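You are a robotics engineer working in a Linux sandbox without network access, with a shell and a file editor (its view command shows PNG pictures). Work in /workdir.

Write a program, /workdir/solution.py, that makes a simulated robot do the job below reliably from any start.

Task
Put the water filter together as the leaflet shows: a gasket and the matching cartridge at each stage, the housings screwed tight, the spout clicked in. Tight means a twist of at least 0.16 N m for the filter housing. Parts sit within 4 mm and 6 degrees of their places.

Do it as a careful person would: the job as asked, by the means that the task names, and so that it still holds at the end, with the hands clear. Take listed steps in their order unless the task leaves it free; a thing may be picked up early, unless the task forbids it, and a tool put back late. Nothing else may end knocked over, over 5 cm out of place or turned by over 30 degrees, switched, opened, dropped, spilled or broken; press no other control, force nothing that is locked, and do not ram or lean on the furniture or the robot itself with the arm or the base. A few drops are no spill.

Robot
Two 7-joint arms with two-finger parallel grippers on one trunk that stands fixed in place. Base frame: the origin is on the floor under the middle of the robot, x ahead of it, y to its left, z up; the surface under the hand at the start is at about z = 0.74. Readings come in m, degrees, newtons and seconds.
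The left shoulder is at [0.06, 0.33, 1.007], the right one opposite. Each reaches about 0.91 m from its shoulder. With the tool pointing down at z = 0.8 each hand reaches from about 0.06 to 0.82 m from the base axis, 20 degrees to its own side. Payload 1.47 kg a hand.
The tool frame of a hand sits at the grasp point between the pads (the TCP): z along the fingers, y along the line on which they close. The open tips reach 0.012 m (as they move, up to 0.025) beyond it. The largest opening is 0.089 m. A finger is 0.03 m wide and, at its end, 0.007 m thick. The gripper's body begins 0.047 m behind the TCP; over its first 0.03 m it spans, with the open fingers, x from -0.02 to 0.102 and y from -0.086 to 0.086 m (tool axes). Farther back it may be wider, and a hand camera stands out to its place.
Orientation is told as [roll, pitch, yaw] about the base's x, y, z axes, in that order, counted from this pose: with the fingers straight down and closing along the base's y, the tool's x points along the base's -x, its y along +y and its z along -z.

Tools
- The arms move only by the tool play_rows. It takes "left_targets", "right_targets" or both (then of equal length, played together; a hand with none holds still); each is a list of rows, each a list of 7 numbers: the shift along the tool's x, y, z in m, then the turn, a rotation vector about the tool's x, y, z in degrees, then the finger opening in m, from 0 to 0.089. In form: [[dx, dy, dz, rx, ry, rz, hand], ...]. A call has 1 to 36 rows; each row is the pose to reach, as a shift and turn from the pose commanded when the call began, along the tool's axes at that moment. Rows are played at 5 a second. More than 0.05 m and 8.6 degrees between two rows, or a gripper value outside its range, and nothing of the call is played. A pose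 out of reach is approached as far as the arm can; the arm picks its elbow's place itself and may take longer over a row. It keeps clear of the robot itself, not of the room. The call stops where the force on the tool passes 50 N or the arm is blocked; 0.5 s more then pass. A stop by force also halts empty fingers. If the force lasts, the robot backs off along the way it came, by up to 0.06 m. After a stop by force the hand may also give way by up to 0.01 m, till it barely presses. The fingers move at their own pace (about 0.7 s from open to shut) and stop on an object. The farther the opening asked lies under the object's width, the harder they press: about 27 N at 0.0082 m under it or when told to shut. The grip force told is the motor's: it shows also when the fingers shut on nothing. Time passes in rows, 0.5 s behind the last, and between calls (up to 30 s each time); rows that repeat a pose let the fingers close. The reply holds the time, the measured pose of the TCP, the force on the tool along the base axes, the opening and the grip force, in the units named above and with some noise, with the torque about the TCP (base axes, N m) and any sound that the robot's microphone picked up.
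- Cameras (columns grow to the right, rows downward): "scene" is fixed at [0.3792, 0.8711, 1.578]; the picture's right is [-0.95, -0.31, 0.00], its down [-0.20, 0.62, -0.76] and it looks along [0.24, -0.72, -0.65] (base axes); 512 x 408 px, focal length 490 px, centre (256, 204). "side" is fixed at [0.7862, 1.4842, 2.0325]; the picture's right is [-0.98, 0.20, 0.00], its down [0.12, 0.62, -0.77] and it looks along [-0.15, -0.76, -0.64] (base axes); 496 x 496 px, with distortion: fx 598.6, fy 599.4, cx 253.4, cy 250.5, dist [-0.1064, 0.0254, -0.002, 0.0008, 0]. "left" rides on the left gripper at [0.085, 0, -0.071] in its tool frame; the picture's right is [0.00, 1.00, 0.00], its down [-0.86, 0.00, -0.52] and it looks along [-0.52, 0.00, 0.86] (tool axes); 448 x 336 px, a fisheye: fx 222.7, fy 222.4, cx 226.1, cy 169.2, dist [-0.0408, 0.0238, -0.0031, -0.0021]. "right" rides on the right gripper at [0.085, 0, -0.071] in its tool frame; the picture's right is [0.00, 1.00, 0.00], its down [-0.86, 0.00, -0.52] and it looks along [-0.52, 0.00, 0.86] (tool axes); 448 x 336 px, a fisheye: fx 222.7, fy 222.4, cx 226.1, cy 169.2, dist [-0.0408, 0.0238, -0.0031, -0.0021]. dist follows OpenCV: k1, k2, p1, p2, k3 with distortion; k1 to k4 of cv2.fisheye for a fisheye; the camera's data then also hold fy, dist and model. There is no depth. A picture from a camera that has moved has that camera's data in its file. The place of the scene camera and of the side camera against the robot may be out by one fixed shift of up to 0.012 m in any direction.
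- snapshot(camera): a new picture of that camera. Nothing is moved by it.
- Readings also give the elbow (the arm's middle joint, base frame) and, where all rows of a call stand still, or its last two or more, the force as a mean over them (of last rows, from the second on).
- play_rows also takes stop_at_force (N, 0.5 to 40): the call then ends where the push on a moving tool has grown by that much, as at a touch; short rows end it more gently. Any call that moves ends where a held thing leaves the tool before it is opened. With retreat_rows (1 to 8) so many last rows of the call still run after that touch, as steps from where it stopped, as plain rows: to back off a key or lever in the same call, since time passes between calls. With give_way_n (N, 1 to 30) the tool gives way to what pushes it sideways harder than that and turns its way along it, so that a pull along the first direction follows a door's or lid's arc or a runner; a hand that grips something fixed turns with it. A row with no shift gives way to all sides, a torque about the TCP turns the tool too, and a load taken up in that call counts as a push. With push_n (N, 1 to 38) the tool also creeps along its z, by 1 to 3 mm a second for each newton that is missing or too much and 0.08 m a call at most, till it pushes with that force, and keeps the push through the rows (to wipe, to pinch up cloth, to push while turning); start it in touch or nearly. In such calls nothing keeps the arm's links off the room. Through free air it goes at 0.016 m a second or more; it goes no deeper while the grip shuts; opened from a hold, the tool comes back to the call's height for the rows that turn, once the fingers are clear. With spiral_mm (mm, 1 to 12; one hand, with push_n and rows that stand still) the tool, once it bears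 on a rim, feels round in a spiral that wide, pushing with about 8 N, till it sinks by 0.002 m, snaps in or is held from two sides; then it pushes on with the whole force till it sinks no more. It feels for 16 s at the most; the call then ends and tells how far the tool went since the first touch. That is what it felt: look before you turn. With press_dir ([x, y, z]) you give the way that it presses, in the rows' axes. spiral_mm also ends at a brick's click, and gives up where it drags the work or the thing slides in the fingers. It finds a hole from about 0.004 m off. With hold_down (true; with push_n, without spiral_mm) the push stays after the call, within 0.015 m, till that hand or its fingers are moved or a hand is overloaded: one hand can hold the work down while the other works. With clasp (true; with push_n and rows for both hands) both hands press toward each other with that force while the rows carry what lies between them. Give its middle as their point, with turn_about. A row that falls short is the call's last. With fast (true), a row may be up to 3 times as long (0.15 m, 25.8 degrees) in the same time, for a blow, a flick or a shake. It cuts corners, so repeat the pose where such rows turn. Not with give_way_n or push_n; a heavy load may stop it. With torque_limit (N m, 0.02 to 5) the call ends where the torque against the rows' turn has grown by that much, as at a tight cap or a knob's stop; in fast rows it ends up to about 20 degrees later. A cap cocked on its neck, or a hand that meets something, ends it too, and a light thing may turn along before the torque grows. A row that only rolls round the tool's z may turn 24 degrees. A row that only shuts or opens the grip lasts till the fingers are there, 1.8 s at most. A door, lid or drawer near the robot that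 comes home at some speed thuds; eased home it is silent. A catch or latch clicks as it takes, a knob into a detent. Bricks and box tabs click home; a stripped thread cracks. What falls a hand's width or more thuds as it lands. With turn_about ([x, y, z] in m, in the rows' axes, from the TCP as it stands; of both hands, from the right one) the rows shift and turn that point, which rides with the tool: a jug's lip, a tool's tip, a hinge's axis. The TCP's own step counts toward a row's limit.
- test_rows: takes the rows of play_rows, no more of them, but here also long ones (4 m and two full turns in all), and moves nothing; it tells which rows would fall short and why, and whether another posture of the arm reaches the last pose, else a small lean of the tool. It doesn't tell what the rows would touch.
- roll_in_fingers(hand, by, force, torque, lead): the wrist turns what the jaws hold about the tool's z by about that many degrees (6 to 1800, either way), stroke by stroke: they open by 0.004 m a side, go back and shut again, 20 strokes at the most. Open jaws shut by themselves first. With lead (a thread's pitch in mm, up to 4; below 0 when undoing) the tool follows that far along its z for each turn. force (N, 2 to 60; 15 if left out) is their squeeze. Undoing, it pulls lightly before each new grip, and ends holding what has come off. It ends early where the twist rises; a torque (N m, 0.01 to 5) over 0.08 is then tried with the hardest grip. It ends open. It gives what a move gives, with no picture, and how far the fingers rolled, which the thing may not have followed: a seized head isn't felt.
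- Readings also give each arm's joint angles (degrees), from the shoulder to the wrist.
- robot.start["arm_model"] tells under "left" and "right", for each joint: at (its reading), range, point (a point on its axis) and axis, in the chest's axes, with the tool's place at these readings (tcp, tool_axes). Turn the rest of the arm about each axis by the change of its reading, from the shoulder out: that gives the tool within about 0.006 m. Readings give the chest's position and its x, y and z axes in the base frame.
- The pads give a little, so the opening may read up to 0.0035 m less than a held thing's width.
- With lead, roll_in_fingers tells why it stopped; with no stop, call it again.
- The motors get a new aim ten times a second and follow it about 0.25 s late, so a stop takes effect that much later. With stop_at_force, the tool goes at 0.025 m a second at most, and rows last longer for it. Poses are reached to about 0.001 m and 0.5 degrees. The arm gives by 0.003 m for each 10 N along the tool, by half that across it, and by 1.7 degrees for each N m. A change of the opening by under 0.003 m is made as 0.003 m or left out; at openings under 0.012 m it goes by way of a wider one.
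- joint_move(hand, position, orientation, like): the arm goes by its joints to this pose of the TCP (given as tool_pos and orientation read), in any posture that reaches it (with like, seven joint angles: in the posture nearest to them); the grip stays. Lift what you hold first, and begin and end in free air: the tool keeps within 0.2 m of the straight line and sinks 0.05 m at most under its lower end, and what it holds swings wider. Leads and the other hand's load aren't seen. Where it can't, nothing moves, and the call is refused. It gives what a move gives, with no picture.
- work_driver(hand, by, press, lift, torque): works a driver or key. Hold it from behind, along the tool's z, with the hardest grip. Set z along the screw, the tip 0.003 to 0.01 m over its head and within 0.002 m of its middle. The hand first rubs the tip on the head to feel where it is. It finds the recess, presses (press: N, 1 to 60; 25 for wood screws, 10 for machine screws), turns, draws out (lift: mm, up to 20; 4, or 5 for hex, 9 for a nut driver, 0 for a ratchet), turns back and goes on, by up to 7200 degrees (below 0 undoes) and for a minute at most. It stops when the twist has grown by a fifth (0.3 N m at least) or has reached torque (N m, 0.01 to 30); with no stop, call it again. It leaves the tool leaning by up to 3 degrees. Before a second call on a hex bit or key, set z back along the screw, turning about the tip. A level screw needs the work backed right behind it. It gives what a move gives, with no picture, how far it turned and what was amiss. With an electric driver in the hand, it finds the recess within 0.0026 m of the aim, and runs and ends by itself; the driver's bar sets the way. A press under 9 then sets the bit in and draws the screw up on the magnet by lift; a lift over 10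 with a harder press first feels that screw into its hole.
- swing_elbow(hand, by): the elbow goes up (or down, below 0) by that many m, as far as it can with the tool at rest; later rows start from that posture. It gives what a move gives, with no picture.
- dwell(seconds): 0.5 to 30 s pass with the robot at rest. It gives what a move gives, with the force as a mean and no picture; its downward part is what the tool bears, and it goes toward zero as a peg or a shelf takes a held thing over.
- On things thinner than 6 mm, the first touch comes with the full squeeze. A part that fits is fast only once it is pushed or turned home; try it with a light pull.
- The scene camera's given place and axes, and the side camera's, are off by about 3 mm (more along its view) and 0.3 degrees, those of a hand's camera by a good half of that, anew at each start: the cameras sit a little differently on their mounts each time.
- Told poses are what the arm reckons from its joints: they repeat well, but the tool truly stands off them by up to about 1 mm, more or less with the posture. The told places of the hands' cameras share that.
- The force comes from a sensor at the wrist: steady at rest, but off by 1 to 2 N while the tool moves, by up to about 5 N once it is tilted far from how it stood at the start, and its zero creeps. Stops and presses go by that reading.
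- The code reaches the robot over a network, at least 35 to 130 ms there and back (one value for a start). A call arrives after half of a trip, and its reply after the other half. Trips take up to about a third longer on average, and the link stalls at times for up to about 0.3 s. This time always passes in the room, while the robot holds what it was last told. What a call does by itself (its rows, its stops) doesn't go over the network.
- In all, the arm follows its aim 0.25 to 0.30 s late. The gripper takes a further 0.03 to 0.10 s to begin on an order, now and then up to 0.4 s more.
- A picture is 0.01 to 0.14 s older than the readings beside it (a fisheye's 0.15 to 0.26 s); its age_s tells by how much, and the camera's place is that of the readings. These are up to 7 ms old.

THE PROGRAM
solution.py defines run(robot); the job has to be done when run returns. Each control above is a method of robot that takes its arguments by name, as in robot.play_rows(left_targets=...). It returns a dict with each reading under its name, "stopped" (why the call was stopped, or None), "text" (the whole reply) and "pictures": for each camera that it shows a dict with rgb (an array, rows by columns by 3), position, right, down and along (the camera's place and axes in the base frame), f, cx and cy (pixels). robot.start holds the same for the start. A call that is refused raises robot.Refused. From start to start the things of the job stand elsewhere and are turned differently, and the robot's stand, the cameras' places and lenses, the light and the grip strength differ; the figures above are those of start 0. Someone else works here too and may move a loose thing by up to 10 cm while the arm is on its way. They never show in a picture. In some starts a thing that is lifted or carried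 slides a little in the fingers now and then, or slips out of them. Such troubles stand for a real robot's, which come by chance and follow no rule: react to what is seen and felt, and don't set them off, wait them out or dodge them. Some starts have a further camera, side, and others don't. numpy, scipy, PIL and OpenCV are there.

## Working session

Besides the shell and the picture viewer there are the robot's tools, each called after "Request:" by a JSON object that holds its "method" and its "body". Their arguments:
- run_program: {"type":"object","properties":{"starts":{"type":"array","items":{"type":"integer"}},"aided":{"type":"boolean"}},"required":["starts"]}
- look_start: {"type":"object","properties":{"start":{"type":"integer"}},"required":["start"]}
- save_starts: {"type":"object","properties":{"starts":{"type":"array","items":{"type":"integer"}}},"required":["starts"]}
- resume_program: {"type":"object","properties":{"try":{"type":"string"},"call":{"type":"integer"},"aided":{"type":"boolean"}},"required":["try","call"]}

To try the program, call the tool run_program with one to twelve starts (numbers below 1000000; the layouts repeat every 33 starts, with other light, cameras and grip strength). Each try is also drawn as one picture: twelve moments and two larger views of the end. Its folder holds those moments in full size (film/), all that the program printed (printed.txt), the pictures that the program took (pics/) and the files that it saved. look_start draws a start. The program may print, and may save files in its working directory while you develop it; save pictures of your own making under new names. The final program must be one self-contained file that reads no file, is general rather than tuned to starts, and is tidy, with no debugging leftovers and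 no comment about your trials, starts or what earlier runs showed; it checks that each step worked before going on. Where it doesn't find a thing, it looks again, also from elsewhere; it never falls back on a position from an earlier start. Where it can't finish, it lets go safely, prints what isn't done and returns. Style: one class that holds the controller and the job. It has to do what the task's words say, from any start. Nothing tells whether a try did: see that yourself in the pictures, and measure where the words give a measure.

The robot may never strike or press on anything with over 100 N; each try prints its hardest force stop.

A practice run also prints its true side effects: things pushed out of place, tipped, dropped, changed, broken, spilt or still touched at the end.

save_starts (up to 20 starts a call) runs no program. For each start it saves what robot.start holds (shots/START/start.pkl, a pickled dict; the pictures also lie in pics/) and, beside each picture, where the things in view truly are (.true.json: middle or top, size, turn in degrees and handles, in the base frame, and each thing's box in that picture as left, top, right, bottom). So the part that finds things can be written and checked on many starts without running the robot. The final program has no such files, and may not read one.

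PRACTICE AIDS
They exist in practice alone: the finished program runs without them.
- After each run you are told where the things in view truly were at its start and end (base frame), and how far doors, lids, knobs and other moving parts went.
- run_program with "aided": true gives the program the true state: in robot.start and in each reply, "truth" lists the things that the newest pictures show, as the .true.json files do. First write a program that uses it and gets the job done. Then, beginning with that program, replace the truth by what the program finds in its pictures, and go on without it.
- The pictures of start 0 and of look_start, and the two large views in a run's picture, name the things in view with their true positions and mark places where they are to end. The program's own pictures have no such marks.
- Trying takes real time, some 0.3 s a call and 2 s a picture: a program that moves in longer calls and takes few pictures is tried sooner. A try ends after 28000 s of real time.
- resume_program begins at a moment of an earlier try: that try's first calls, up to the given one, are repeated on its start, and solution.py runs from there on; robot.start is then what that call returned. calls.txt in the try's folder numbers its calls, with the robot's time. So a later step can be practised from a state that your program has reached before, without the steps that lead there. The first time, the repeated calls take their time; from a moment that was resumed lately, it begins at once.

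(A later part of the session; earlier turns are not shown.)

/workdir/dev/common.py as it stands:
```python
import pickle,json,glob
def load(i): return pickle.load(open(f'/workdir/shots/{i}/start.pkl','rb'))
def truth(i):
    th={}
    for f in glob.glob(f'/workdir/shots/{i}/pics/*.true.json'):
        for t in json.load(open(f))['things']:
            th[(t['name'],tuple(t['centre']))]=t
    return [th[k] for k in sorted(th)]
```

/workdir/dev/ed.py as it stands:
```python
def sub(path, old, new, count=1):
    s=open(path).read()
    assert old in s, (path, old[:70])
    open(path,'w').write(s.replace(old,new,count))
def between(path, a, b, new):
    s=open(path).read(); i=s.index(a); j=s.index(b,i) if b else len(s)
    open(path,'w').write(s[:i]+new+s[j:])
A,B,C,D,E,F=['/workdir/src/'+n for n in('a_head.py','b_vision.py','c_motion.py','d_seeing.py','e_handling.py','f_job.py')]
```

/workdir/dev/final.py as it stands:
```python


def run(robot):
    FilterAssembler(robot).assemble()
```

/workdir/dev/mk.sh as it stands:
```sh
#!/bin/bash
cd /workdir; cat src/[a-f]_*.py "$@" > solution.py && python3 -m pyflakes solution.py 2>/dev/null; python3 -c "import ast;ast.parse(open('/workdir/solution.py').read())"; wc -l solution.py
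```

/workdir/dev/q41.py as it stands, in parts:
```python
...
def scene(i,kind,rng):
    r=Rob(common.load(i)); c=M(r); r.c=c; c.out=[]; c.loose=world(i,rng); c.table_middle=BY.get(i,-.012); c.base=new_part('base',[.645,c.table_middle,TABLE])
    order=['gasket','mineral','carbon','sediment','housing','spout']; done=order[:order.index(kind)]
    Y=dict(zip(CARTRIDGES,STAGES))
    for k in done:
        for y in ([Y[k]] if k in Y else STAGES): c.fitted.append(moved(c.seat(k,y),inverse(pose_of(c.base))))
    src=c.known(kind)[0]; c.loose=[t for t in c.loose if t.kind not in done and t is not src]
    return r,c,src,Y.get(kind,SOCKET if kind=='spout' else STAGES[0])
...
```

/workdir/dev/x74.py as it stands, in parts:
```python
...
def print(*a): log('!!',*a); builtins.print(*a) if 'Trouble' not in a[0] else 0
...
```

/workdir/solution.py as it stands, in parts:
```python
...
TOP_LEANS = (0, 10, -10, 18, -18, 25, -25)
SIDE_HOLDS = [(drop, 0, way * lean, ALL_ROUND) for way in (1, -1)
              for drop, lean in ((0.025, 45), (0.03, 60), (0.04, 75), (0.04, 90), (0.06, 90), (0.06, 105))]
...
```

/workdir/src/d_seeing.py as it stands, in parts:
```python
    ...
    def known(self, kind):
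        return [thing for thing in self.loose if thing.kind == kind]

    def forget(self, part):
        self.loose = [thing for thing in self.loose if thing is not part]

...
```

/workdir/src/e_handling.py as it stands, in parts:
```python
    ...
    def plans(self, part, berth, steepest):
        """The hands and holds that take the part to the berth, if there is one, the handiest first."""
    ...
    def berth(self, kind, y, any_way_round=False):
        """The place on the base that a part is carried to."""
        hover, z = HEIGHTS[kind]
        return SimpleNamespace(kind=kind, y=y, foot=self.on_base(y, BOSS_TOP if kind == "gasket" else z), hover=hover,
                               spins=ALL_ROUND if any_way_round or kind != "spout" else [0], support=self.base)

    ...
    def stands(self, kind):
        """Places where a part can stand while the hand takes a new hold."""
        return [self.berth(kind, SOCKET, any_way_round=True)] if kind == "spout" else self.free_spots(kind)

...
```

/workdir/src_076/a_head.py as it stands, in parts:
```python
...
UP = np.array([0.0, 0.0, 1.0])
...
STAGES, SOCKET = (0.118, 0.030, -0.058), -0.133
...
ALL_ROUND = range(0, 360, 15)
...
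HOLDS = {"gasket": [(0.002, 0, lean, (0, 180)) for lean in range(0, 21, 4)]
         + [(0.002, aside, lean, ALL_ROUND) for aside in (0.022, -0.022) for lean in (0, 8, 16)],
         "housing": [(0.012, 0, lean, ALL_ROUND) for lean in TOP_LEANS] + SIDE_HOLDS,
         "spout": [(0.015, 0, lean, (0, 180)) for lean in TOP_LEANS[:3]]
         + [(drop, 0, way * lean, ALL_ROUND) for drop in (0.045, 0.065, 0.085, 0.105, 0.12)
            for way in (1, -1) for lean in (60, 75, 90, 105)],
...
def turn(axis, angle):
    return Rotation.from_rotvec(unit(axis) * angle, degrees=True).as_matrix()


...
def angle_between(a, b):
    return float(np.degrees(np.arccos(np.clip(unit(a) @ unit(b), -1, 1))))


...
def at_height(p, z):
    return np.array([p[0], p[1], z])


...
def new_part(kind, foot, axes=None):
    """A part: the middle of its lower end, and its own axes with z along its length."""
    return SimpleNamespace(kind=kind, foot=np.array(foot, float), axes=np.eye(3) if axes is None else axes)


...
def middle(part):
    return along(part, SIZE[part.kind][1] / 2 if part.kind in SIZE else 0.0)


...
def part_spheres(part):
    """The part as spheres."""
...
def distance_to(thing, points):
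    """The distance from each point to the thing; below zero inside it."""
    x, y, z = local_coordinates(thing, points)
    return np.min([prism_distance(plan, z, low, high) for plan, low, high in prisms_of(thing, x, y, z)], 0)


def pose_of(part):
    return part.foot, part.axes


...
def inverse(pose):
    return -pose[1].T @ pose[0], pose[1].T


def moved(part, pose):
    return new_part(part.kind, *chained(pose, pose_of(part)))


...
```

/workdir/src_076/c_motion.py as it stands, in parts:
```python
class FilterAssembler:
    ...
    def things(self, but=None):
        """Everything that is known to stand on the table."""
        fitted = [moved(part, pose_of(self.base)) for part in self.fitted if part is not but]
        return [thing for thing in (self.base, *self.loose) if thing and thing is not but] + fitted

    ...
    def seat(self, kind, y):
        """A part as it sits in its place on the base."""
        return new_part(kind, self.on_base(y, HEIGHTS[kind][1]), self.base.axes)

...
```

```bash
cd /workdir; ls runs/076_start398 runs/076_start398/pics | tail -n 30; tail -n 5 runs/076_start398/calls.txt | cut -c1-200; sed -n 62,100p src/a_head.py
```

```text
588_right.json
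588_right.png
591_right.json
591_right.png
597_left.json
597_left.png
600_left.json
600_left.png
601_left.json
601_left.png
609_right.json
609_right.png
612_right.json
612_right.png
615_right.json
615_right.png
618_right.json
618_right.png
624_left.json
624_left.png
627_left.json
627_left.png
628_left.json
628_left.png
633_right.json
633_right.png
636_right.json
636_right.png
640_right.json
640_right.png
587 947.9 s test_rows
588 949.9 s play_rows
589 949.9 s snapshot
590 952.2 s test_rows
591 954.8 s play_rows
# The fingers' opening round a part, the opening asked to hold it, and its width between them.
# A ring is taken across where the fingers can reach down past it, and else by its wall.
WALL = "gasket's wall"
OPENINGS = {"gasket": (0.063, 0.0335, 0.034), WALL: (0.019, 0.0, 0.011), "housing": (0.075, 0.04, 0.056),
            "spout": (0.032, 0.0, 0.009), **dict.fromkeys(CARTRIDGES, (0.048, 0.02, 0.035))}

# Ways to hold a part: how far under its top and off its axis, how far the fingers lean, and from which sides.
ALL_ROUND = range(0, 360, 15)
TOP_LEANS = (0, 10, -10, 18, -18, 25, -25)
SIDE_HOLDS = [(drop, 0, way * lean, ALL_ROUND) for way in (1, -1)
              for drop, lean in ((0.025, 45), (0.03, 60), (0.04, 75), (0.04, 90), (0.06, 90), (0.06, 105))]
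HOLDS = {"gasket": [(0.002, 0, lean, (0, 180)) for lean in range(0, 21, 4)]
         + [(0.002, aside, lean, ALL_ROUND) for aside in (0.022, -0.022) for lean in (0, 8, 16)],
         "housing": [(0.012, 0, lean, ALL_ROUND) for lean in TOP_LEANS] + SIDE_HOLDS,
         "spout": [(0.015, 0, lean, (0, 180)) for lean in TOP_LEANS[:3]]
         + [(drop, 0, way * lean, ALL_ROUND) for drop in (0.045, 0.065, 0.085, 0.105, 0.12)
            for way in (1, -1) for lean in (60, 75, 90, 105)],
         **dict.fromkeys(CARTRIDGES, [(0.005, 0, lean, ALL_ROUND) for lean in (*TOP_LEANS, 5, -5)] + SIDE_HOLDS)}


def other(hand):
    return HANDS[1 - HANDS.index(hand)]


def side_of(hand):
    return 1 if hand == "left" else -1


def unit(v):
    v = np.asarray(v, float)
    return v / (np.linalg.norm(v, axis=-1, keepdims=True) + 1e-12)


def heading(yaw):
    """The level direction at this yaw."""
    a = np.radians(yaw)
    return np.stack([np.cos(a), np.sin(a), np.zeros_like(a)], -1)
```

View /workdir/runs/076_start398/film.png

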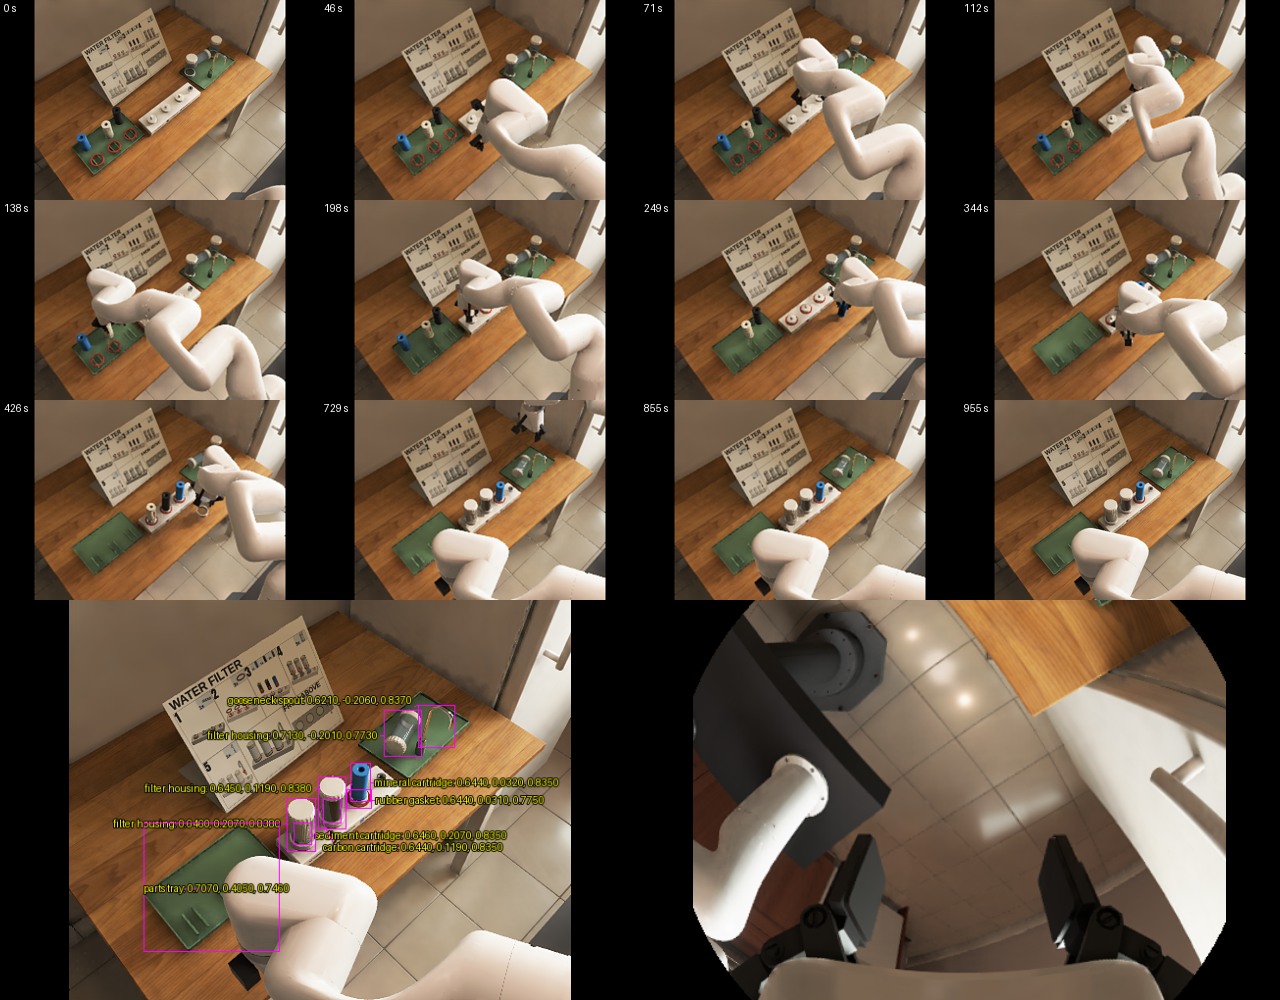

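```bash
cd /workdir; cat dev/q41.py; sed -n 1,60p dev/mock.py; cat dev/mk2.sh; grep -n "def gripper_spheres" -A22 src/*.py | cut -d- -f3-; grep -n "def clearance" -A14 src/c_motion.py
```

```text
import sys; A=sys.argv[1:]; sys.argv=sys.argv[:1]
from mock import *
import mock
def scene(i,kind,rng):
    r=Rob(common.load(i)); c=M(r); r.c=c; c.out=[]; c.loose=world(i,rng); c.table_middle=BY.get(i,-.012); c.base=new_part('base',[.645,c.table_middle,TABLE])
    order=['gasket','mineral','carbon','sediment','housing','spout']; done=order[:order.index(kind)]
    Y=dict(zip(CARTRIDGES,STAGES))
    for k in done:
        for y in ([Y[k]] if k in Y else STAGES): c.fitted.append(moved(c.seat(k,y),inverse(pose_of(c.base))))
    src=c.known(kind)[0]; c.loose=[t for t in c.loose if t.kind not in done and t is not src]
    return r,c,src,Y.get(kind,SOCKET if kind=='spout' else STAGES[0])
def drop(c,kind,src,y,rng):
    dst=c.on_base(y,TABLE)
    for _ in range(2000):
        t=rng.uniform(); way=[src.foot,np.array([0.55,src.foot[1],0]),np.array([0.55,dst[1],0]),dst]
        k=int(t*3); f=way[k]+(way[k+1]-way[k])*(t*3-k)
        if kind=='spout': f=src.foot+(dst-src.foot)*t
        f=at_height(f,0)+np.r_[rng.normal(0,0.02 if kind=='spout' else 0.035,2),0]
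        best=None; yaw=turn(UP,rng.uniform(0,360)); w=rng.choice([1,-1])
        for tilt in (range(70,112,2) if kind!='gasket' else [0]):
            ax=yaw@(turn([w,0,0],tilt) if kind=='spout' else turn([0,-1,0],tilt))
            p=new_part(kind,f,ax)
            if kind!='spout': p.foot=f-at_height(middle(new_part(kind,0*UP,ax)),0)
            sp=part_spheres(p); lift=(c.floor_under(sp[:,:3])+sp[:,3]-sp[:,2]).max(); p.foot=p.foot+lift*UP
            if best is None or middle(p)[2]<middle(best)[2]: best=p
        sp=part_spheres(best)
        if all((distance_to(t,sp[:,:3])-sp[:,3]).min()>-0.002 for t in c.things()) and not c.crowds(best):
            if kind in CARTRIDGES and best.axes[1,2]>0: best=new_part(kind,along(best,0.095),best.axes*[1,-1,-1])
            return best
def level(c,p,y):
    for n,(g,st) in enumerate([(c.berth(p.kind,y),26)]+[(s,110) for s in c.stands(p.kind)[:2]]+[(None,110)]):
        if c.plans(p,g,st): return 'none' if g is None else 'direct' if n==0 else 'stand'
    return 'FAIL'
if __name__=='__main__':
    kind=A[0]; N=int(A[1])
    if len(A)>2: exec(A[2],vars(mock))
    import collections; R=collections.Counter()
    for n in range(N):
        rng=np.random.default_rng(n); r,c,src,y=scene(n%33,kind,rng); p=drop(c,kind,src,y,rng); c.loose.append(p)
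        l=level(c,p,y); R[l]+=1
        if l=='FAIL': print(n,'mid',middle(p)-[0,c.table_middle,0],'axis',p.axes[:,2],flush=True)
    print(kind,R)
import sys,time,glob; sys.path.insert(0,'/workdir/dev')
import common
exec(''.join(open(f).read() for f in sorted(glob.glob('/workdir/src/[a-f]_*.py'))))
np.set_printoptions(precision=3,suppress=True,linewidth=220)
def has_cap_at_foot(*a): return False
def wrapped(a): return (a+180)%360-180
class Rob:
    class Refused(Exception): pass
    def __init__(s,st):
        s.start={k:v for k,v in st.items() if k!='pictures'}; s.r=dict(s.start); s.t=0
    def test_rows(s,**k): return {'text':'ok'}
    def play_rows(s,**k):
        h='left' if 'left_targets' in k else 'right'; R=np.array(k[h+'_targets']); assert len(R)<=36
        d=np.diff(np.vstack([np.zeros(7),R]),axis=0); assert np.linalg.norm(d[:,:3],axis=1).max()<0.05
        rot=Rotation.from_rotvec(np.vstack([np.zeros(3),R[:,3:6]]),degrees=True); assert np.degrees((rot[:-1].inv()*rot[1:]).magnitude()).max()<8.6
        c=s.c; p,F=c.pose(h); tw=c.twist_now(h)
        for row in R:
            q=p+F@row[:3]; G=F@Rotation.from_rotvec(row[3:6],degrees=True).as_matrix(); tw+=wrapped(c.twist(h,q,G)-tw)
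        s.set(h,q,G,tw); s.t+=0.2*len(R)+0.8
        g=R[-1,6]; w={v[1]:v[2] for v in OPENINGS.values()}; s.r[h+'_finger_gap']=0.054 if g==0.0335 and abs(q[0]-0.645)<0.02 and q[2]<0.825 and c.load[h] and abs(q[1]-c.table_middle)<0.14 else w.get(g,g); s.r[h+'_finger_force']=(3 if g==0.0335 else 20)*(g in w)
        return dict(s.r,stopped=None,text='',time_s=s.t,heard='snap')
    def set(s,h,q,G,tw):
        s.r[h+'_tool_pos']=q; s.r[h+'_orientation']=Rotation.from_matrix(G@FINGERS_DOWN).as_euler('xyz',degrees=True); s.r[h+'_joint angles']=[0,0,0,90,0,65,(tw-180)*(1 if h=='left' else -1)]
    def roll_in_fingers(s,**k): s.t+=80; return dict(s.r,stopped='the twist at the wrist rose to the torque asked for',text='',**{'fingers rolled':1080})
class M(FilterAssembler):
    def look(s,h): return 1
    def check_base(s,h): return [1]
    def touch(s,h,level):
        s.shift(h,(level-s.held(h).foot[2])*UP); return 0.
    def locate(s,p,v): return True
    def inspect_load(s,h): return True
    def load_has_shifted(s,h,v): return False
    def seen_at(s,k,y,v): return s.seat(k,y)
    def sits(s,p,y): return True
    def survey(s): s.cartridges=list(CARTRIDGES)
    def lower(s,h,z,*a,**k):
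        kind=s.load[h].kind; return super().lower(h,max(z,TABLE if z<TABLE else HEIGHTS[kind][1]),*a,**k)
    def close_on(s,h,kind,p,F):
        s.out.append('%s%s:%d'%('W' if kind==WALL else kind[0],h[0].upper(),angle_between(F[:,2],-UP))); super().close_on(h,kind,p,F)
    def set_down(s,h): s.out.append('RELAY(%d)'%angle_between(s.load[h].axes[:,2],-UP)); super().set_down(h)
    def travel(s,h,p,F,**k):
        ok=super().travel(h,p,F,**k)
        if not ok: s.out.append('x')
        return ok
def world(i,rng):
    T=common.truth(i); out=[]
    for t in T:
        n=t['name']; c=np.array(t['centre'],float); k=next((k for k in SIZE if k in n),None)
        if k=='spout':
            p=new_part(k,at_height(c,0.743)+0.031*heading(t['yaw']+90),turn(UP,t['yaw']+90)@turn([0,-1,0],2)); ax=turn(UP,t['yaw']+90); out+=[p,new_part('tray',p.foot-ax@SPOUT_HOLDER,ax)]
        elif k=='gasket': out.append(new_part(k,at_height(c,RIB_TOP),turn(UP,t['yaw']+90)))
        elif k and t['tilt']<45: out.append(new_part(k,at_height(c,TRAY_FLOOR)))
        elif k: out.append(('L',k,c,t['yaw']))
    G=[p for p in out if getattr(p,'kind','')=='gasket']; m=np.mean([g.foot for g in G],0); out.append(new_part('tray',at_height(m,TABLE)+G[0].axes@[0.038,0,0],G[0].axes))
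    P=[p for p in out if not isinstance(p,tuple)]
    for _,k,c,yaw in [p for p in out if isinstance(p,tuple)]:
        for _ in range(500):
            ax=turn(UP,rng.uniform(0,360) if len(sys.argv)>2 else yaw)@turn([0,-1,0],90); p=new_part(k,c-ax[:,2]*0.0605,ax); sp=part_spheres(p)
            if len(sys.argv)<3 or all((distance_to(q,sp[:,:3])-sp[:,3]).min()>(-0.003 if q.kind=='tray' else 0.003) for q in P): break
        P.append(p)
#!/bin/bash
cd /workdir/dev; (python3 -W ignore mock.py "list($1)[::2]" $2 > /tmp/m0a.txt & python3 -W ignore mock.py "list($1)[1::2]" $2 > /tmp/m0b.txt; wait); cat /tmp/m0a.txt /tmp/m0b.txt | grep -v "put together" | cut -c1-220
src/a_head.py:138:def gripper_spheres(gap):
    """The gripper and its camera as spheres in the tool frame."""
    tip, half = tip_reach(gap), gap / 2
    knuckle = np.array([0, np.interp(gap, [0, 0.04, 0.066, 0.089], [0.042, 0.060, 0.071, 0.078]),
                        tip - np.interp(gap, [0.04, 0.089], [0.075, 0.082]), 0.010])
    across = (-0.0115, -0.004, 0.004, 0.0115)
    side = np.vstack([
        lattice(across, [half + 0.004], [tip - 0.004], 0.0042),
        lattice((-0.008, 0, 0.008), [half + 0.0075], tip - np.linspace(0.015, 0.05, 5), 0.008),
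        np.linspace([0, half + 0.008, tip - 0.048, 0.010], knuckle, 5),
        np.linspace(knuckle, [0, 0.045, -0.085, 0.010], 3)])
    body = [lattice((-0.008, 0.017), np.linspace(-0.038, 0.038, 5), (-0.062, -0.08), 0.016),
            lattice([0], (-0.02, 0.02), (-0.105, -0.135), 0.036),
            lattice([-0.038], [0], (-0.095, -0.115), 0.022),
            lattice([0], [0], (-0.165, -0.2, -0.24, -0.275), WRIST_RADIUS),
            np.linspace([0.093, 0, -0.083, 0.021], [0.045, 0, -0.118, 0.010], 4)]
    return np.vstack([side, side * [1, -1, 1, 1], *body])


def spout_line(count=20):
    """The middle line of the spout's tube: foot at the origin, arch towards -x."""
    a = np.linspace(0, np.pi, count)
    arch = np.stack([ARCH_RADIUS * (np.cos(a) - 1), 0 * a, ARCH_HEIGHT + ARCH_RADIUS * np.sin(a)], -1)
143:    def clearance(self, hand, poses, spheres, ignore=None):
144-        """The least room at each pose round these spheres, which ride with the tool, and round the wrist joint."""
145-        places, frames = (np.array(column) for column in zip(*poses))
146-        fingers = frames[:, :, 2]
147-        inward = self.wrist(hand, places, fingers)[1]
148-        joint = places - WRIST_LENGTH * fingers + WRIST_OFFSET * inward
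149-        wrist = np.stack([joint, joint + WRIST_BULGE * side_of(hand) * np.cross(fingers, inward)], 1)
150-        points = np.hstack([places[:, None] + spheres[:, :3] @ frames.transpose(0, 2, 1), wrist])
151-        return (self.room(points, ignore) - np.r_[spheres[:, 3], WRIST_RADIUS, WRIST_RADIUS]).min(1)
152-
153-    def bulk(self, hand):
154-        """The gripper and its load as spheres."""
155-        if self.load[hand]:
156-            return np.vstack([gripper_spheres(self.gap(hand)), part_spheres(self.load[hand])])
157-        return gripper_spheres(self.opening[hand])
```

```bash
cd /workdir/dev; cat > q46.py <<'EOF'
import sys; A=sys.argv[1:]; sys.argv=sys.argv[:1]
from q41 import *
import mock, collections
def case(n):
    rng=np.random.default_rng(n); r,c,src,y=scene(2 if n<2 else n%33,'housing',rng)
    c.loose=[t for t in c.loose if t.kind!='housing']
    for y in STAGES[:2]: c.fitted.append(moved(c.seat('housing',y),inverse(pose_of(c.base))))
    tray=[t for t in c.known('tray') if t.foot[1]<c.table_middle][0]
    for _ in range(3000):
        if n<2: m=np.array([0.713,-0.201,0.773]); ax=turn(UP,85+180*n)@turn([0,-1,0],90)
        else: m=at_height(tray.foot+tray.axes@np.r_[rng.uniform(-.06,.06),rng.uniform(-.12,.12),0],0.773); ax=turn(UP,rng.uniform(0,360))@turn([0,-1,0],90)
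        p=new_part('housing',m-ax[:,2]*0.0645,ax); sp=part_spheres(p)
        if n<2 or all((distance_to(q,sp[:,:3])-sp[:,3]).min()>(-0.003 if q.kind=='tray' else 0.003) for q in c.things()): break
    c.loose.append(p); return c,p
def level(c,p,y,last):
    for n,(g,st) in enumerate([(c.berth(p.kind,y),26)]+[(s,110) for s in c.stands(p.kind)[:2]]+[(None,last)]):
        P=c.plans(p,g,st)
        if P: return ('none' if g is None else 'direct' if n==0 else 'stand'),P
    return 'FAIL',None
if __name__=='__main__':
    R=collections.Counter(); old=list(HOLDS['housing'])
    V={'mouth':[(d,0,w*l,ALL_ROUND) for w in(1,-1) for d,l in((0.1,90),(0.1,105),(0.1,120),(0.1,135))],
       'ends':[(d,0,w*l,ALL_ROUND) for w in(1,-1) for d,l in((0.012,45),(0.012,60),(0.012,75),(0.012,90),(0.02,60),(0.02,75),(0.02,90))]}
    for n in range(int(A[0]),int(A[1])):
        HOLDS['housing']=old; c,p=case(n); l,_=level(c,p,STAGES[2],110); R[l]+=1
        if l=='FAIL' or n<2:
            out=[]
            for k,v in V.items():
                HOLDS['housing']=v; l2,P=level(c,p,STAGES[2],140); R[k,l2]+=1
                out.append((k,l2)+((inverse(pose_of(P[0][1]))[0].round(3),round(angle_between(P[0][1].axes[:,2],-UP))) if P else ()))
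            print(n,l,'mid-spout',middle(p)-c.known('spout')[0].foot,'axis',p.axes[:,2],out,flush=True)
    print(R)
EOF
(timeout 100 python3 -W ignore q46.py 0 50 > /tmp/a.txt & timeout 100 python3 -W ignore q46.py 50 100 > /tmp/b.txt; wait); cat /tmp/a.txt /tmp/b.txt
```

```text
Traceback (most recent call last):
  File "/workdir/dev/q46.py", line 24, in <module>
    for n in range(int(A[0]),int(A[1])):
                       ~^^^
IndexError: list index out of range
Traceback (most recent call last):
  File "/workdir/dev/q46.py", line 24, in <module>
    for n in range(int(A[0]),int(A[1])):
                       ~^^^
IndexError: list index out of range
```

```bash
cd /workdir/dev; sed -i '1s/A=sys.argv/ARGS=sys.argv/; s/int(A\[0\]),int(A\[1\])/int(ARGS[0]),int(ARGS[1])/' q46.py; (timeout 100 python3 -W ignore q46.py 0 50 > /tmp/a.txt & timeout 100 python3 -W ignore q46.py 50 100 > /tmp/b.txt; wait); cat /tmp/a.txt /tmp/b.txt
```

```text
0 FAIL mid-spout [0.061 0.007 0.03 ] axis [-0.087 -0.996  0.   ] [('mouth', 'none', array([ 0.003, -0.   ,  0.021]), 90), ('ends', 'stand', array([ 0.003, -0.   ,  0.102]), 75)]
1 stand mid-spout [ 0.061 -0.001  0.03 ] axis [0.087 0.996 0.   ] [('mouth', 'none', array([0.003, 0.   , 0.021]), 90), ('ends', 'stand', array([0.005, 0.   , 0.11 ]), 75)]
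Counter({'stand': 49, ('mouth', 'none'): 2, ('ends', 'stand'): 2, 'FAIL': 1})
Counter({'stand': 50})
```

```bash
cd /workdir/dev; cat > q47.py <<'EOF'
import sys; ARG=sys.argv[1:]; sys.argv=sys.argv[:1]
from q46 import *
R=collections.Counter(); old=list(HOLDS['housing'])
new=old+[(0.1,0,w*90,ALL_ROUND) for w in(1,-1)]
for n in range(int(ARG[0]),int(ARG[1])):
    c,p=case(n+2); rng=np.random.default_rng(n); c.forget(p); s=c.known('spout')[0]
    for _ in range(3000):
        m=at_height(s.foot+[rng.uniform(.035,.08),rng.uniform(-.04,.04),0],0.773); ax=turn(UP,rng.choice([90,270])+rng.uniform(-25,25))@turn([0,-1,0],90)
        p=new_part('housing',m-ax[:,2]*0.0605,ax); sp=part_spheres(p)
        if all((distance_to(q,sp[:,:3])-sp[:,3]).min()>(-0.003 if q.kind=='tray' else 0.003) for q in c.things()): break
    c.loose.append(p); out=[]
    for H in (old,new):
        HOLDS['housing']=H; l,P=level(c,p,STAGES[2],110); out.append((l,P[0][1].foot.round(4).tolist() if P else None))
    R[out[0][0],out[1][0],'same' if out[0]==out[1] else 'other']+=1
print(R)
EOF
(timeout 100 python3 -W ignore q47.py 0 40 > /tmp/a.txt & timeout 100 python3 -W ignore q47.py 40 80 > /tmp/b.txt; wait); cat /tmp/a.txt /tmp/b.txt; grep -n "^SIZE" -A3 ../src/a_head.py; grep -l "lay_down\|LAY" ../runs/0*/log.txt | wc -l
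```

```text
Counter({('stand', 'stand', 'same'): 39, ('none', 'none', 'other'): 1})
Counter({('stand', 'stand', 'same'): 38, ('FAIL', 'none', 'other'): 2})
52:SIZE = {"gasket": (0.0275, 0.004), "housing": (0.029, 0.121), "spout": (0.009, 0.187),
53-        **dict.fromkeys(CARTRIDGES, (0.0175, 0.095))}
54-ARCH_RADIUS, ARCH_HEIGHT, TUBE_RADIUS = 0.030, 0.152, 0.0046
55-COUNT = {"tray": 2, "housing": 3, "gasket": 3, **dict.fromkeys(CARTRIDGES, 1), "spout": 1}
3
```

```bash
cd /workdir/dev; cat > /tmp/e77.py <<'EOF'
from ed import *
sub(A,'''         "housing": [(0.012, 0, lean, ALL_ROUND) for lean in TOP_LEANS] + SIDE_HOLDS,
''','''         "housing": [(0.012, 0, lean, ALL_ROUND) for lean in TOP_LEANS] + SIDE_HOLDS
         + [(0.1, 0, lean, ALL_ROUND) for lean in (90, -90)],
''')
EOF
PYTHONPATH=. python3 /tmp/e77.py; cd ..; dev/mk.sh dev/final.py; python3 dev/lint.py; diff solution.py final_076.py; cp solution.py final_077.py; grep -nE "open\(|pickle|truth|log\(|start [0-9]|run [0-9]" solution.py; grep -c "^class " solution.py
```

```text
1700 solution.py
unused run
no such set() unused set()
long lines 0
75,76c75
<          "housing": [(0.012, 0, lean, ALL_ROUND) for lean in TOP_LEANS] + SIDE_HOLDS
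<          + [(0.1, 0, lean, ALL_ROUND) for lean in (90, -90)],
---
>          "housing": [(0.012, 0, lean, ALL_ROUND) for lean in TOP_LEANS] + SIDE_HOLDS,
355:    red, green, blue = np.log(cv2.GaussianBlur(rgb, (0, 0), 0.6) + 4).transpose(2, 0, 1)
598:    ripple = np.log(sample(view.rgb, project(view, band)).mean((0, 2)) + 4)
603:    return np.log(0.1 + np.median(depth[seen]) / 0.0028) if seen.sum() > 25 else 0.0
1
```

Request:
{"method": "run_program", "body": {"starts": [398,407,408,409,410,411,412,413,414,415,416,417]}}

```text
start 398: the program ran to its end; ended at 932 s after 505 calls; force stops 0; side effects: none; picture: runs/077_start398/film.png
truly, at the start (base frame, m): rubber gasket middle [0.664, 0.493, 0.755], turned -90.0 degrees; sediment cartridge middle [0.73, 0.384, 0.791], turned 170.0 degrees; rubber gasket middle [0.665, 0.405, 0.755], turned -90.0 degrees; carbon cartridge middle [0.756, 0.309, 0.791], turned 96.0 degrees; rubber gasket middle [0.665, 0.317, 0.755], turned -90.0 degrees; mineral cartridge middle [0.748, 0.493, 0.791], turned -90.0 degrees; filter housing middle [0.735, -0.14, 0.804], turned -100.0 degrees; filter housing middle [0.758, -0.235, 0.773], turned -96.0 degrees; filter housing middle [0.74, -0.331, 0.804], turned -86.0 degrees; gooseneck spout middle [0.621, -0.206, 0.837], turned -86.0 degrees
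truly, at the end (base frame, m): rubber gasket middle [0.644, 0.206, 0.775], turned -137.0 degrees; sediment cartridge middle [0.645, 0.206, 0.835], turned 154.0 degrees; rubber gasket middle [0.643, 0.118, 0.775], turned -91.0 degrees; carbon cartridge middle [0.643, 0.117, 0.835], turned 81.0 degrees; rubber gasket middle [0.643, 0.03, 0.775], turned -91.0 degrees; mineral cartridge middle [0.643, 0.03, 0.835], turned -136.0 degrees; filter housing middle [0.644, 0.206, 0.838], turned -52.0 degrees; filter housing middle [0.643, 0.03, 0.838], turned -143.0 degrees; filter housing middle [0.644, 0.118, 0.838], turned -39.0 degrees; gooseneck spout middle [0.614, -0.047, 0.867], turned -89.0 degrees; parts tray middle [0.707, 0.405, 0.746], turned -90.0 degrees
The water filter is put together.

start 407: the program ran to its end; ended at 872 s after 440 calls; force stops 0; side effects: none; picture: runs/077_start407/film.png
truly, at the start (base frame, m): rubber gasket middle [0.675, 0.489, 0.755], turned -97.0 degrees; sediment cartridge middle [0.759, 0.408, 0.791], turned 28.0 degrees; rubber gasket middle [0.664, 0.402, 0.755], turned -97.0 degrees; carbon cartridge middle [0.755, 0.333, 0.791], turned 86.0 degrees; rubber gasket middle [0.654, 0.315, 0.755], turned -97.0 degrees; mineral cartridge middle [0.765, 0.505, 0.791], turned 76.0 degrees; filter housing middle [0.767, -0.231, 0.804], turned -100.0 degrees; filter housing middle [0.752, -0.317, 0.804], turned -100.0 degrees; filter housing middle [0.665, -0.395, 0.804], turned -132.0 degrees; gooseneck spout middle [0.65, -0.255, 0.837], turned -100.0 degrees; filter base middle [0.645, 0.038, 0.772], turned -90.0 degrees; parts tray middle [0.722, -0.312, 0.759], turned -100.0 degrees
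truly, at the end (base frame, m): rubber gasket middle [0.646, 0.157, 0.775], turned -136.0 degrees; sediment cartridge middle [0.646, 0.157, 0.835], turned 3.0 degrees; rubber gasket middle [0.644, 0.069, 0.775], turned -136.0 degrees; carbon cartridge middle [0.644, 0.069, 0.835], turned 62.0 degrees; rubber gasket middle [0.642, -0.019, 0.775], turned -91.0 degrees; mineral cartridge middle [0.642, -0.02, 0.835], turned 24.0 degrees; filter housing middle [0.646, 0.156, 0.838], turned -99.0 degrees; filter housing middle [0.644, 0.068, 0.838], turned -24.0 degrees; filter housing middle [0.642, -0.02, 0.838], turned 3.0 degrees; gooseneck spout middle [0.612, -0.095, 0.867], turned -90.0 degrees; parts tray middle [0.706, 0.397, 0.746], turned -97.0 degrees
The water filter is put together.

start 408: the program ran to its end; ended at 885 s after 437 calls; force stops 0; side effects: none; picture: runs/077_start408/film.png
truly, at the start (base frame, m): rubber gasket middle [0.67, 0.37, 0.755], turned -92.0 degrees; sediment cartridge middle [0.732, 0.303, 0.791], turned 145.0 degrees; rubber gasket middle [0.667, 0.282, 0.755], turned -92.0 degrees; carbon cartridge middle [0.751, 0.214, 0.791], turned 136.0 degrees; rubber gasket middle [0.663, 0.195, 0.755], turned -92.0 degrees; mineral cartridge middle [0.764, 0.383, 0.791], turned -87.0 degrees; filter housing middle [0.745, -0.293, 0.804], turned -179.0 degrees; filter housing middle [0.735, -0.391, 0.804], turned -90.0 degrees; filter housing middle [0.735, -0.479, 0.804], turned -90.0 degrees; gooseneck spout middle [0.625, -0.347, 0.837], turned -90.0 degrees
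truly, at the end (base frame, m): rubber gasket middle [0.645, 0.055, 0.775], turned -91.0 degrees; sediment cartridge middle [0.647, 0.056, 0.835], turned 116.0 degrees; rubber gasket middle [0.644, -0.032, 0.775], turned -91.0 degrees; carbon cartridge middle [0.644, -0.033, 0.835], turned 123.0 degrees; rubber gasket middle [0.644, -0.12, 0.775], turned -106.0 degrees; mineral cartridge middle [0.643, -0.12, 0.835], turned -130.0 degrees; filter housing middle [0.646, 0.056, 0.838], turned -68.0 degrees; filter housing middle [0.644, -0.032, 0.838], turned -99.0 degrees; filter housing middle [0.643, -0.12, 0.838], turned -83.0 degrees; gooseneck spout middle [0.613, -0.196, 0.867], turned -91.0 degrees
The water filter is put together.

start 409: the program ran to its end; ended at 946 s after 510 calls; force stops 0; side effects: none; picture: runs/077_start409/film.png
truly, at the start (base frame, m): rubber gasket middle [0.663, 0.404, 0.755], turned -90.0 degrees; sediment cartridge middle [0.734, 0.283, 0.791], turned -45.0 degrees; rubber gasket middle [0.663, 0.316, 0.755], turned -90.0 degrees; carbon cartridge middle [0.747, 0.228, 0.791], turned -90.0 degrees; rubber gasket middle [0.663, 0.228, 0.755], turned -90.0 degrees; mineral cartridge middle [0.747, 0.404, 0.791], turned -90.0 degrees; filter housing middle [0.726, -0.231, 0.773], turned -173.0 degrees; filter housing middle [0.738, -0.33, 0.804], turned -91.0 degrees; filter housing middle [0.692, -0.432, 0.773], turned 175.0 degrees; gooseneck spout middle [0.628, -0.284, 0.837], turned -91.0 degrees
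truly, at the end (base frame, m): rubber gasket middle [0.645, 0.106, 0.775], turned -136.0 degrees; sediment cartridge middle [0.645, 0.105, 0.835], turned -61.0 degrees; rubber gasket middle [0.643, 0.017, 0.775], turned -121.0 degrees; carbon cartridge middle [0.643, 0.017, 0.835], turned -106.0 degrees; rubber gasket middle [0.641, -0.07, 0.775], turned -106.0 degrees; mineral cartridge middle [0.641, -0.071, 0.835], turned -136.0 degrees; filter housing middle [0.643, 0.018, 0.838], turned -143.0 degrees; filter housing middle [0.645, 0.106, 0.838], turned -54.0 degrees; filter housing middle [0.642, -0.07, 0.838], turned -145.0 degrees; gooseneck spout middle [0.612, -0.146, 0.867], turned -90.0 degrees
The water filter is put together.

start 410: the program ran to its end; ended at 1134 s after 616 calls; force stops 0; side effects: none; picture: runs/077_start410/film.png
truly, at the start (base frame, m): rubber gasket middle [0.667, 0.399, 0.755], turned -90.0 degrees; sediment cartridge middle [0.735, 0.311, 0.791], turned -172.0 degrees; rubber gasket middle [0.667, 0.311, 0.755], turned -90.0 degrees; carbon cartridge middle [0.75, 0.222, 0.791], turned -90.0 degrees; rubber gasket middle [0.666, 0.223, 0.755], turned -90.0 degrees; mineral cartridge middle [0.751, 0.398, 0.791], turned -90.0 degrees; filter housing middle [0.747, -0.231, 0.804], turned -124.0 degrees; filter housing middle [0.756, -0.334, 0.804], turned -85.0 degrees; filter housing middle [0.764, -0.421, 0.804], turned -85.0 degrees; gooseneck spout middle [0.642, -0.3, 0.837], turned -85.0 degrees; parts tray middle [0.709, 0.311, 0.746], turned -90.0 degrees; filter base middle [0.645, -0.012, 0.772], turned -90.0 degrees
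truly, at the end (base frame, m): rubber gasket middle [0.647, 0.107, 0.775], turned -91.0 degrees; sediment cartridge middle [0.646, 0.107, 0.835], turned 172.0 degrees; rubber gasket middle [0.645, 0.019, 0.775], turned -91.0 degrees; carbon cartridge middle [0.645, 0.019, 0.835], turned -90.0 degrees; rubber gasket middle [0.643, -0.069, 0.775], turned -106.0 degrees; mineral cartridge middle [0.643, -0.069, 0.835], turned -139.0 degrees; filter housing middle [0.646, 0.107, 0.838], turned -94.0 degrees; filter housing middle [0.645, 0.019, 0.838], turned 7.0 degrees; filter housing middle [0.643, -0.069, 0.838], turned -37.0 degrees; gooseneck spout middle [0.613, -0.145, 0.867], turned -91.0 degrees
Trouble: the spout slipped out of the fingers.
Trouble: the spout is not where it was.
Trouble: the spout doesn't go into its socket.
The water filter is put together.

start 411: the program ran to its end; ended at 1055 s after 557 calls; force stops 0; side effects: none; picture: runs/077_start411/film.png
truly, at the start (base frame, m): rubber gasket middle [0.637, 0.498, 0.755], turned -74.0 degrees; sediment cartridge middle [0.711, 0.464, 0.791], turned 10.0 degrees; rubber gasket middle [0.662, 0.413, 0.755], turned -74.0 degrees; carbon cartridge middle [0.743, 0.397, 0.791], turned 12.0 degrees; rubber gasket middle [0.686, 0.329, 0.755], turned -74.0 degrees; mineral cartridge middle [0.726, 0.551, 0.791], turned 61.0 degrees; filter housing middle [0.754, -0.163, 0.804], turned -92.0 degrees; filter housing middle [0.75, -0.251, 0.804], turned -92.0 degrees; filter housing middle [0.747, -0.339, 0.804], turned -92.0 degrees; gooseneck spout middle [0.642, -0.203, 0.837], turned -92.0 degrees
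truly, at the end (base frame, m): rubber gasket middle [0.647, 0.206, 0.775], turned -136.0 degrees; sediment cartridge middle [0.647, 0.206, 0.835], turned -31.0 degrees; rubber gasket middle [0.644, 0.118, 0.775], turned -107.0 degrees; carbon cartridge middle [0.644, 0.119, 0.835], turned -16.0 degrees; rubber gasket middle [0.642, 0.03, 0.775], turned -91.0 degrees; mineral cartridge middle [0.642, 0.03, 0.835], turned 14.0 degrees; filter housing middle [0.647, 0.207, 0.838], turned -40.0 degrees; filter housing middle [0.644, 0.119, 0.838], turned -72.0 degrees; filter housing middle [0.642, 0.031, 0.838], turned 66.0 degrees; gooseneck spout middle [0.611, -0.045, 0.867], turned -91.0 degrees; parts tray middle [0.702, 0.425, 0.746], turned -74.0 degrees
Trouble: the sediment slipped out of the fingers.
The water filter is put together.

start 412: the program ran to its end; ended at 880 s after 471 calls; force stops 0; side effects: none; picture: runs/077_start412/film.png
truly, at the start (base frame, m): rubber gasket middle [0.665, 0.455, 0.755], turned -88.0 degrees; sediment cartridge middle [0.751, 0.369, 0.791], turned -88.0 degrees; rubber gasket middle [0.667, 0.367, 0.755], turned -88.0 degrees; carbon cartridge middle [0.755, 0.312, 0.791], turned 9.0 degrees; rubber gasket middle [0.67, 0.279, 0.755], turned -88.0 degrees; mineral cartridge middle [0.749, 0.457, 0.791], turned -88.0 degrees; filter housing middle [0.746, -0.197, 0.804], turned -88.0 degrees; filter housing middle [0.748, -0.285, 0.804], turned -88.0 degrees; filter housing middle [0.751, -0.373, 0.804], turned -88.0 degrees; gooseneck spout middle [0.637, -0.244, 0.837], turned -88.0 degrees; filter base middle [0.645, 0.038, 0.772], turned -90.0 degrees
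truly, at the end (base frame, m): rubber gasket middle [0.647, 0.156, 0.775], turned -137.0 degrees; sediment cartridge middle [0.646, 0.155, 0.835], turned -107.0 degrees; rubber gasket middle [0.644, 0.067, 0.775], turned -92.0 degrees; carbon cartridge middle [0.644, 0.067, 0.835], turned -9.0 degrees; rubber gasket middle [0.642, -0.021, 0.775], turned -91.0 degrees; mineral cartridge middle [0.642, -0.021, 0.835], turned -137.0 degrees; filter housing middle [0.646, 0.156, 0.838], turned -100.0 degrees; filter housing middle [0.644, 0.068, 0.838], turned -84.0 degrees; filter housing middle [0.641, -0.02, 0.838], turned -37.0 degrees; gooseneck spout middle [0.611, -0.096, 0.867], turned -91.0 degrees
The water filter is put together.

start 413: the program ran to its end; ended at 863 s after 438 calls; force stops 0; side effects: none; picture: runs/077_start413/film.png
truly, at the start (base frame, m): rubber gasket middle [0.663, 0.304, 0.755], turned -90.0 degrees; sediment cartridge middle [0.728, 0.213, 0.791], turned 10.0 degrees; rubber gasket middle [0.663, 0.216, 0.755], turned -90.0 degrees; carbon cartridge middle [0.747, 0.128, 0.791], turned -90.0 degrees; rubber gasket middle [0.663, 0.128, 0.755], turned -90.0 degrees; mineral cartridge middle [0.732, 0.274, 0.791], turned -4.0 degrees; filter housing middle [0.756, -0.365, 0.804], turned -95.0 degrees; filter housing middle [0.749, -0.453, 0.804], turned -95.0 degrees; filter housing middle [0.741, -0.541, 0.804], turned -95.0 degrees; gooseneck spout middle [0.643, -0.4, 0.837], turned -95.0 degrees
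truly, at the end (base frame, m): rubber gasket middle [0.646, 0.007, 0.775], turned -121.0 degrees; sediment cartridge middle [0.646, 0.007, 0.835], turned -4.0 degrees; rubber gasket middle [0.645, -0.081, 0.775], turned -105.0 degrees; carbon cartridge middle [0.645, -0.082, 0.835], turned -106.0 degrees; rubber gasket middle [0.644, -0.169, 0.775], turned -105.0 degrees; mineral cartridge middle [0.644, -0.17, 0.835], turned 10.0 degrees; filter housing middle [0.646, 0.007, 0.838], turned -99.0 degrees; filter housing middle [0.645, -0.081, 0.838], turned -55.0 degrees; filter housing middle [0.644, -0.169, 0.838], turned -9.0 degrees; gooseneck spout middle [0.615, -0.245, 0.867], turned -90.0 degrees
The water filter is put together.

start 414: the program ran to its end; ended at 881 s after 459 calls; force stops 0; side effects: none; picture: runs/077_start414/film.png
truly, at the start (base frame, m): rubber gasket middle [0.653, 0.351, 0.755], turned -89.0 degrees; sediment cartridge middle [0.749, 0.289, 0.791], turned 94.0 degrees; rubber gasket middle [0.654, 0.263, 0.755], turned -89.0 degrees; carbon cartridge middle [0.725, 0.192, 0.791], turned 52.0 degrees; rubber gasket middle [0.656, 0.175, 0.755], turned -89.0 degrees; mineral cartridge middle [0.737, 0.352, 0.791], turned -89.0 degrees; filter housing middle [0.747, -0.324, 0.804], turned -87.0 degrees; filter housing middle [0.753, -0.412, 0.804], turned -87.0 degrees; filter housing middle [0.713, -0.513, 0.773], turned -1.0 degrees; gooseneck spout middle [0.64, -0.375, 0.837], turned -86.0 degrees; filter base middle [0.645, -0.062, 0.772], turned -90.0 degrees; parts tray middle [0.696, 0.264, 0.746], turned -89.0 degrees
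truly, at the end (base frame, m): rubber gasket middle [0.645, 0.057, 0.775], turned -91.0 degrees; sediment cartridge middle [0.646, 0.056, 0.835], turned 77.0 degrees; rubber gasket middle [0.644, -0.032, 0.775], turned -91.0 degrees; carbon cartridge middle [0.645, -0.032, 0.835], turned 36.0 degrees; rubber gasket middle [0.644, -0.12, 0.775], turned -106.0 degrees; mineral cartridge middle [0.644, -0.12, 0.835], turned -159.0 degrees; filter housing middle [0.645, 0.056, 0.838], turned -114.0 degrees; filter housing middle [0.644, -0.032, 0.838], turned -8.0 degrees; filter housing middle [0.643, -0.12, 0.838], turned 141.0 degrees; gooseneck spout middle [0.614, -0.196, 0.867], turned -90.0 degrees
truly, parts that move: tall freezer door turns from 0 (shut) to 112 (open) degrees: 0 at the start, 0 to 0 on the way, 0 at the end
The water filter is put together.

start 415: the program ran to its end; ended at 983 s after 525 calls; force stops 0; side effects: none; picture: runs/077_start415/film.png
truly, at the start (base frame, m): rubber gasket middle [0.669, 0.464, 0.755], turned -92.0 degrees; sediment cartridge middle [0.734, 0.343, 0.791], turned -4.0 degrees; rubber gasket middle [0.666, 0.376, 0.755], turned -92.0 degrees; carbon cartridge middle [0.747, 0.285, 0.791], turned -92.0 degrees; rubber gasket middle [0.663, 0.288, 0.755], turned -92.0 degrees; mineral cartridge middle [0.753, 0.461, 0.791], turned -92.0 degrees; filter housing middle [0.768, -0.249, 0.804], turned 164.0 degrees; filter housing middle [0.738, -0.346, 0.804], turned -104.0 degrees; filter housing middle [0.64, -0.411, 0.804], turned -162.0 degrees; gooseneck spout middle [0.642, -0.276, 0.837], turned -104.0 degrees
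truly, at the end (base frame, m): rubber gasket middle [0.645, 0.156, 0.775], turned -137.0 degrees; sediment cartridge middle [0.645, 0.156, 0.835], turned -18.0 degrees; rubber gasket middle [0.642, 0.068, 0.775], turned -122.0 degrees; carbon cartridge middle [0.643, 0.068, 0.835], turned -121.0 degrees; rubber gasket middle [0.64, -0.02, 0.775], turned -92.0 degrees; mineral cartridge middle [0.64, -0.02, 0.835], turned -137.0 degrees; filter housing middle [0.645, 0.156, 0.838], turned -170.0 degrees; filter housing middle [0.643, 0.068, 0.838], turned -41.0 degrees; filter housing middle [0.64, -0.02, 0.838], turned -53.0 degrees; gooseneck spout middle [0.609, -0.095, 0.867], turned -91.0 degrees
Trouble: the cartridge doesn't go down to its seat.
Trouble: the carbon is not where it was.
The water filter is put together.

start 416: the program ran to its end; ended at 876 s after 445 calls; force stops 0; side effects: none; picture: runs/077_start416/film.png
truly, at the start (base frame, m): rubber gasket middle [0.666, 0.421, 0.755], turned -96.0 degrees; sediment cartridge middle [0.741, 0.325, 0.791], turned -96.0 degrees; rubber gasket middle [0.658, 0.333, 0.755], turned -96.0 degrees; carbon cartridge middle [0.742, 0.211, 0.791], turned 169.0 degrees; rubber gasket middle [0.649, 0.246, 0.755], turned -96.0 degrees; mineral cartridge middle [0.741, 0.401, 0.791], turned 156.0 degrees; filter housing middle [0.743, -0.248, 0.804], turned 94.0 degrees; filter housing middle [0.739, -0.342, 0.804], turned -80.0 degrees; filter housing middle [0.755, -0.429, 0.804], turned -80.0 degrees; gooseneck spout middle [0.623, -0.318, 0.837], turned -80.0 degrees; parts tray middle [0.699, 0.329, 0.746], turned -96.0 degrees
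truly, at the end (base frame, m): rubber gasket middle [0.646, 0.107, 0.775], turned -136.0 degrees; sediment cartridge middle [0.646, 0.107, 0.835], turned -93.0 degrees; rubber gasket middle [0.645, 0.019, 0.775], turned -91.0 degrees; carbon cartridge middle [0.645, 0.019, 0.835], turned 159.0 degrees; rubber gasket middle [0.644, -0.069, 0.775], turned -106.0 degrees; mineral cartridge middle [0.643, -0.069, 0.835], turned -14.0 degrees; filter housing middle [0.647, 0.107, 0.838], turned 119.0 degrees; filter housing middle [0.645, 0.019, 0.838], turned 1.0 degrees; filter housing middle [0.644, -0.069, 0.838], turned -39.0 degrees; gooseneck spout middle [0.614, -0.145, 0.867], turned -90.0 degrees
The water filter is put together.

start 417: the program ran to its end; ended at 920 s after 466 calls; force stops 0; side effects: none; picture: runs/077_start417/film.png
truly, at the start (base frame, m): rubber gasket middle [0.662, 0.392, 0.755], turned -91.0 degrees; sediment cartridge middle [0.745, 0.303, 0.791], turned -91.0 degrees; rubber gasket middle [0.661, 0.304, 0.755], turned -91.0 degrees; carbon cartridge middle [0.755, 0.241, 0.791], turned -97.0 degrees; rubber gasket middle [0.66, 0.216, 0.755], turned -91.0 degrees; mineral cartridge middle [0.731, 0.382, 0.791], turned 126.0 degrees; filter housing middle [0.727, -0.258, 0.773], turned -143.0 degrees; filter housing middle [0.735, -0.341, 0.804], turned -90.0 degrees; filter housing middle [0.735, -0.429, 0.804], turned -90.0 degrees; gooseneck spout middle [0.625, -0.297, 0.837], turned -90.0 degrees
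truly, at the end (base frame, m): rubber gasket middle [0.646, 0.106, 0.775], turned -91.0 degrees; sediment cartridge middle [0.645, 0.105, 0.835], turned -105.0 degrees; rubber gasket middle [0.644, 0.018, 0.775], turned -91.0 degrees; carbon cartridge middle [0.645, 0.018, 0.835], turned -112.0 degrees; rubber gasket middle [0.643, -0.07, 0.775], turned -106.0 degrees; mineral cartridge middle [0.644, -0.07, 0.835], turned -151.0 degrees; filter housing middle [0.644, -0.07, 0.838], turned -143.0 degrees; filter housing middle [0.646, 0.106, 0.838], turned -98.0 degrees; filter housing middle [0.645, 0.018, 0.838], turned -38.0 degrees; gooseneck spout middle [0.615, -0.146, 0.867], turned -90.0 degrees
The water filter is put together.
```

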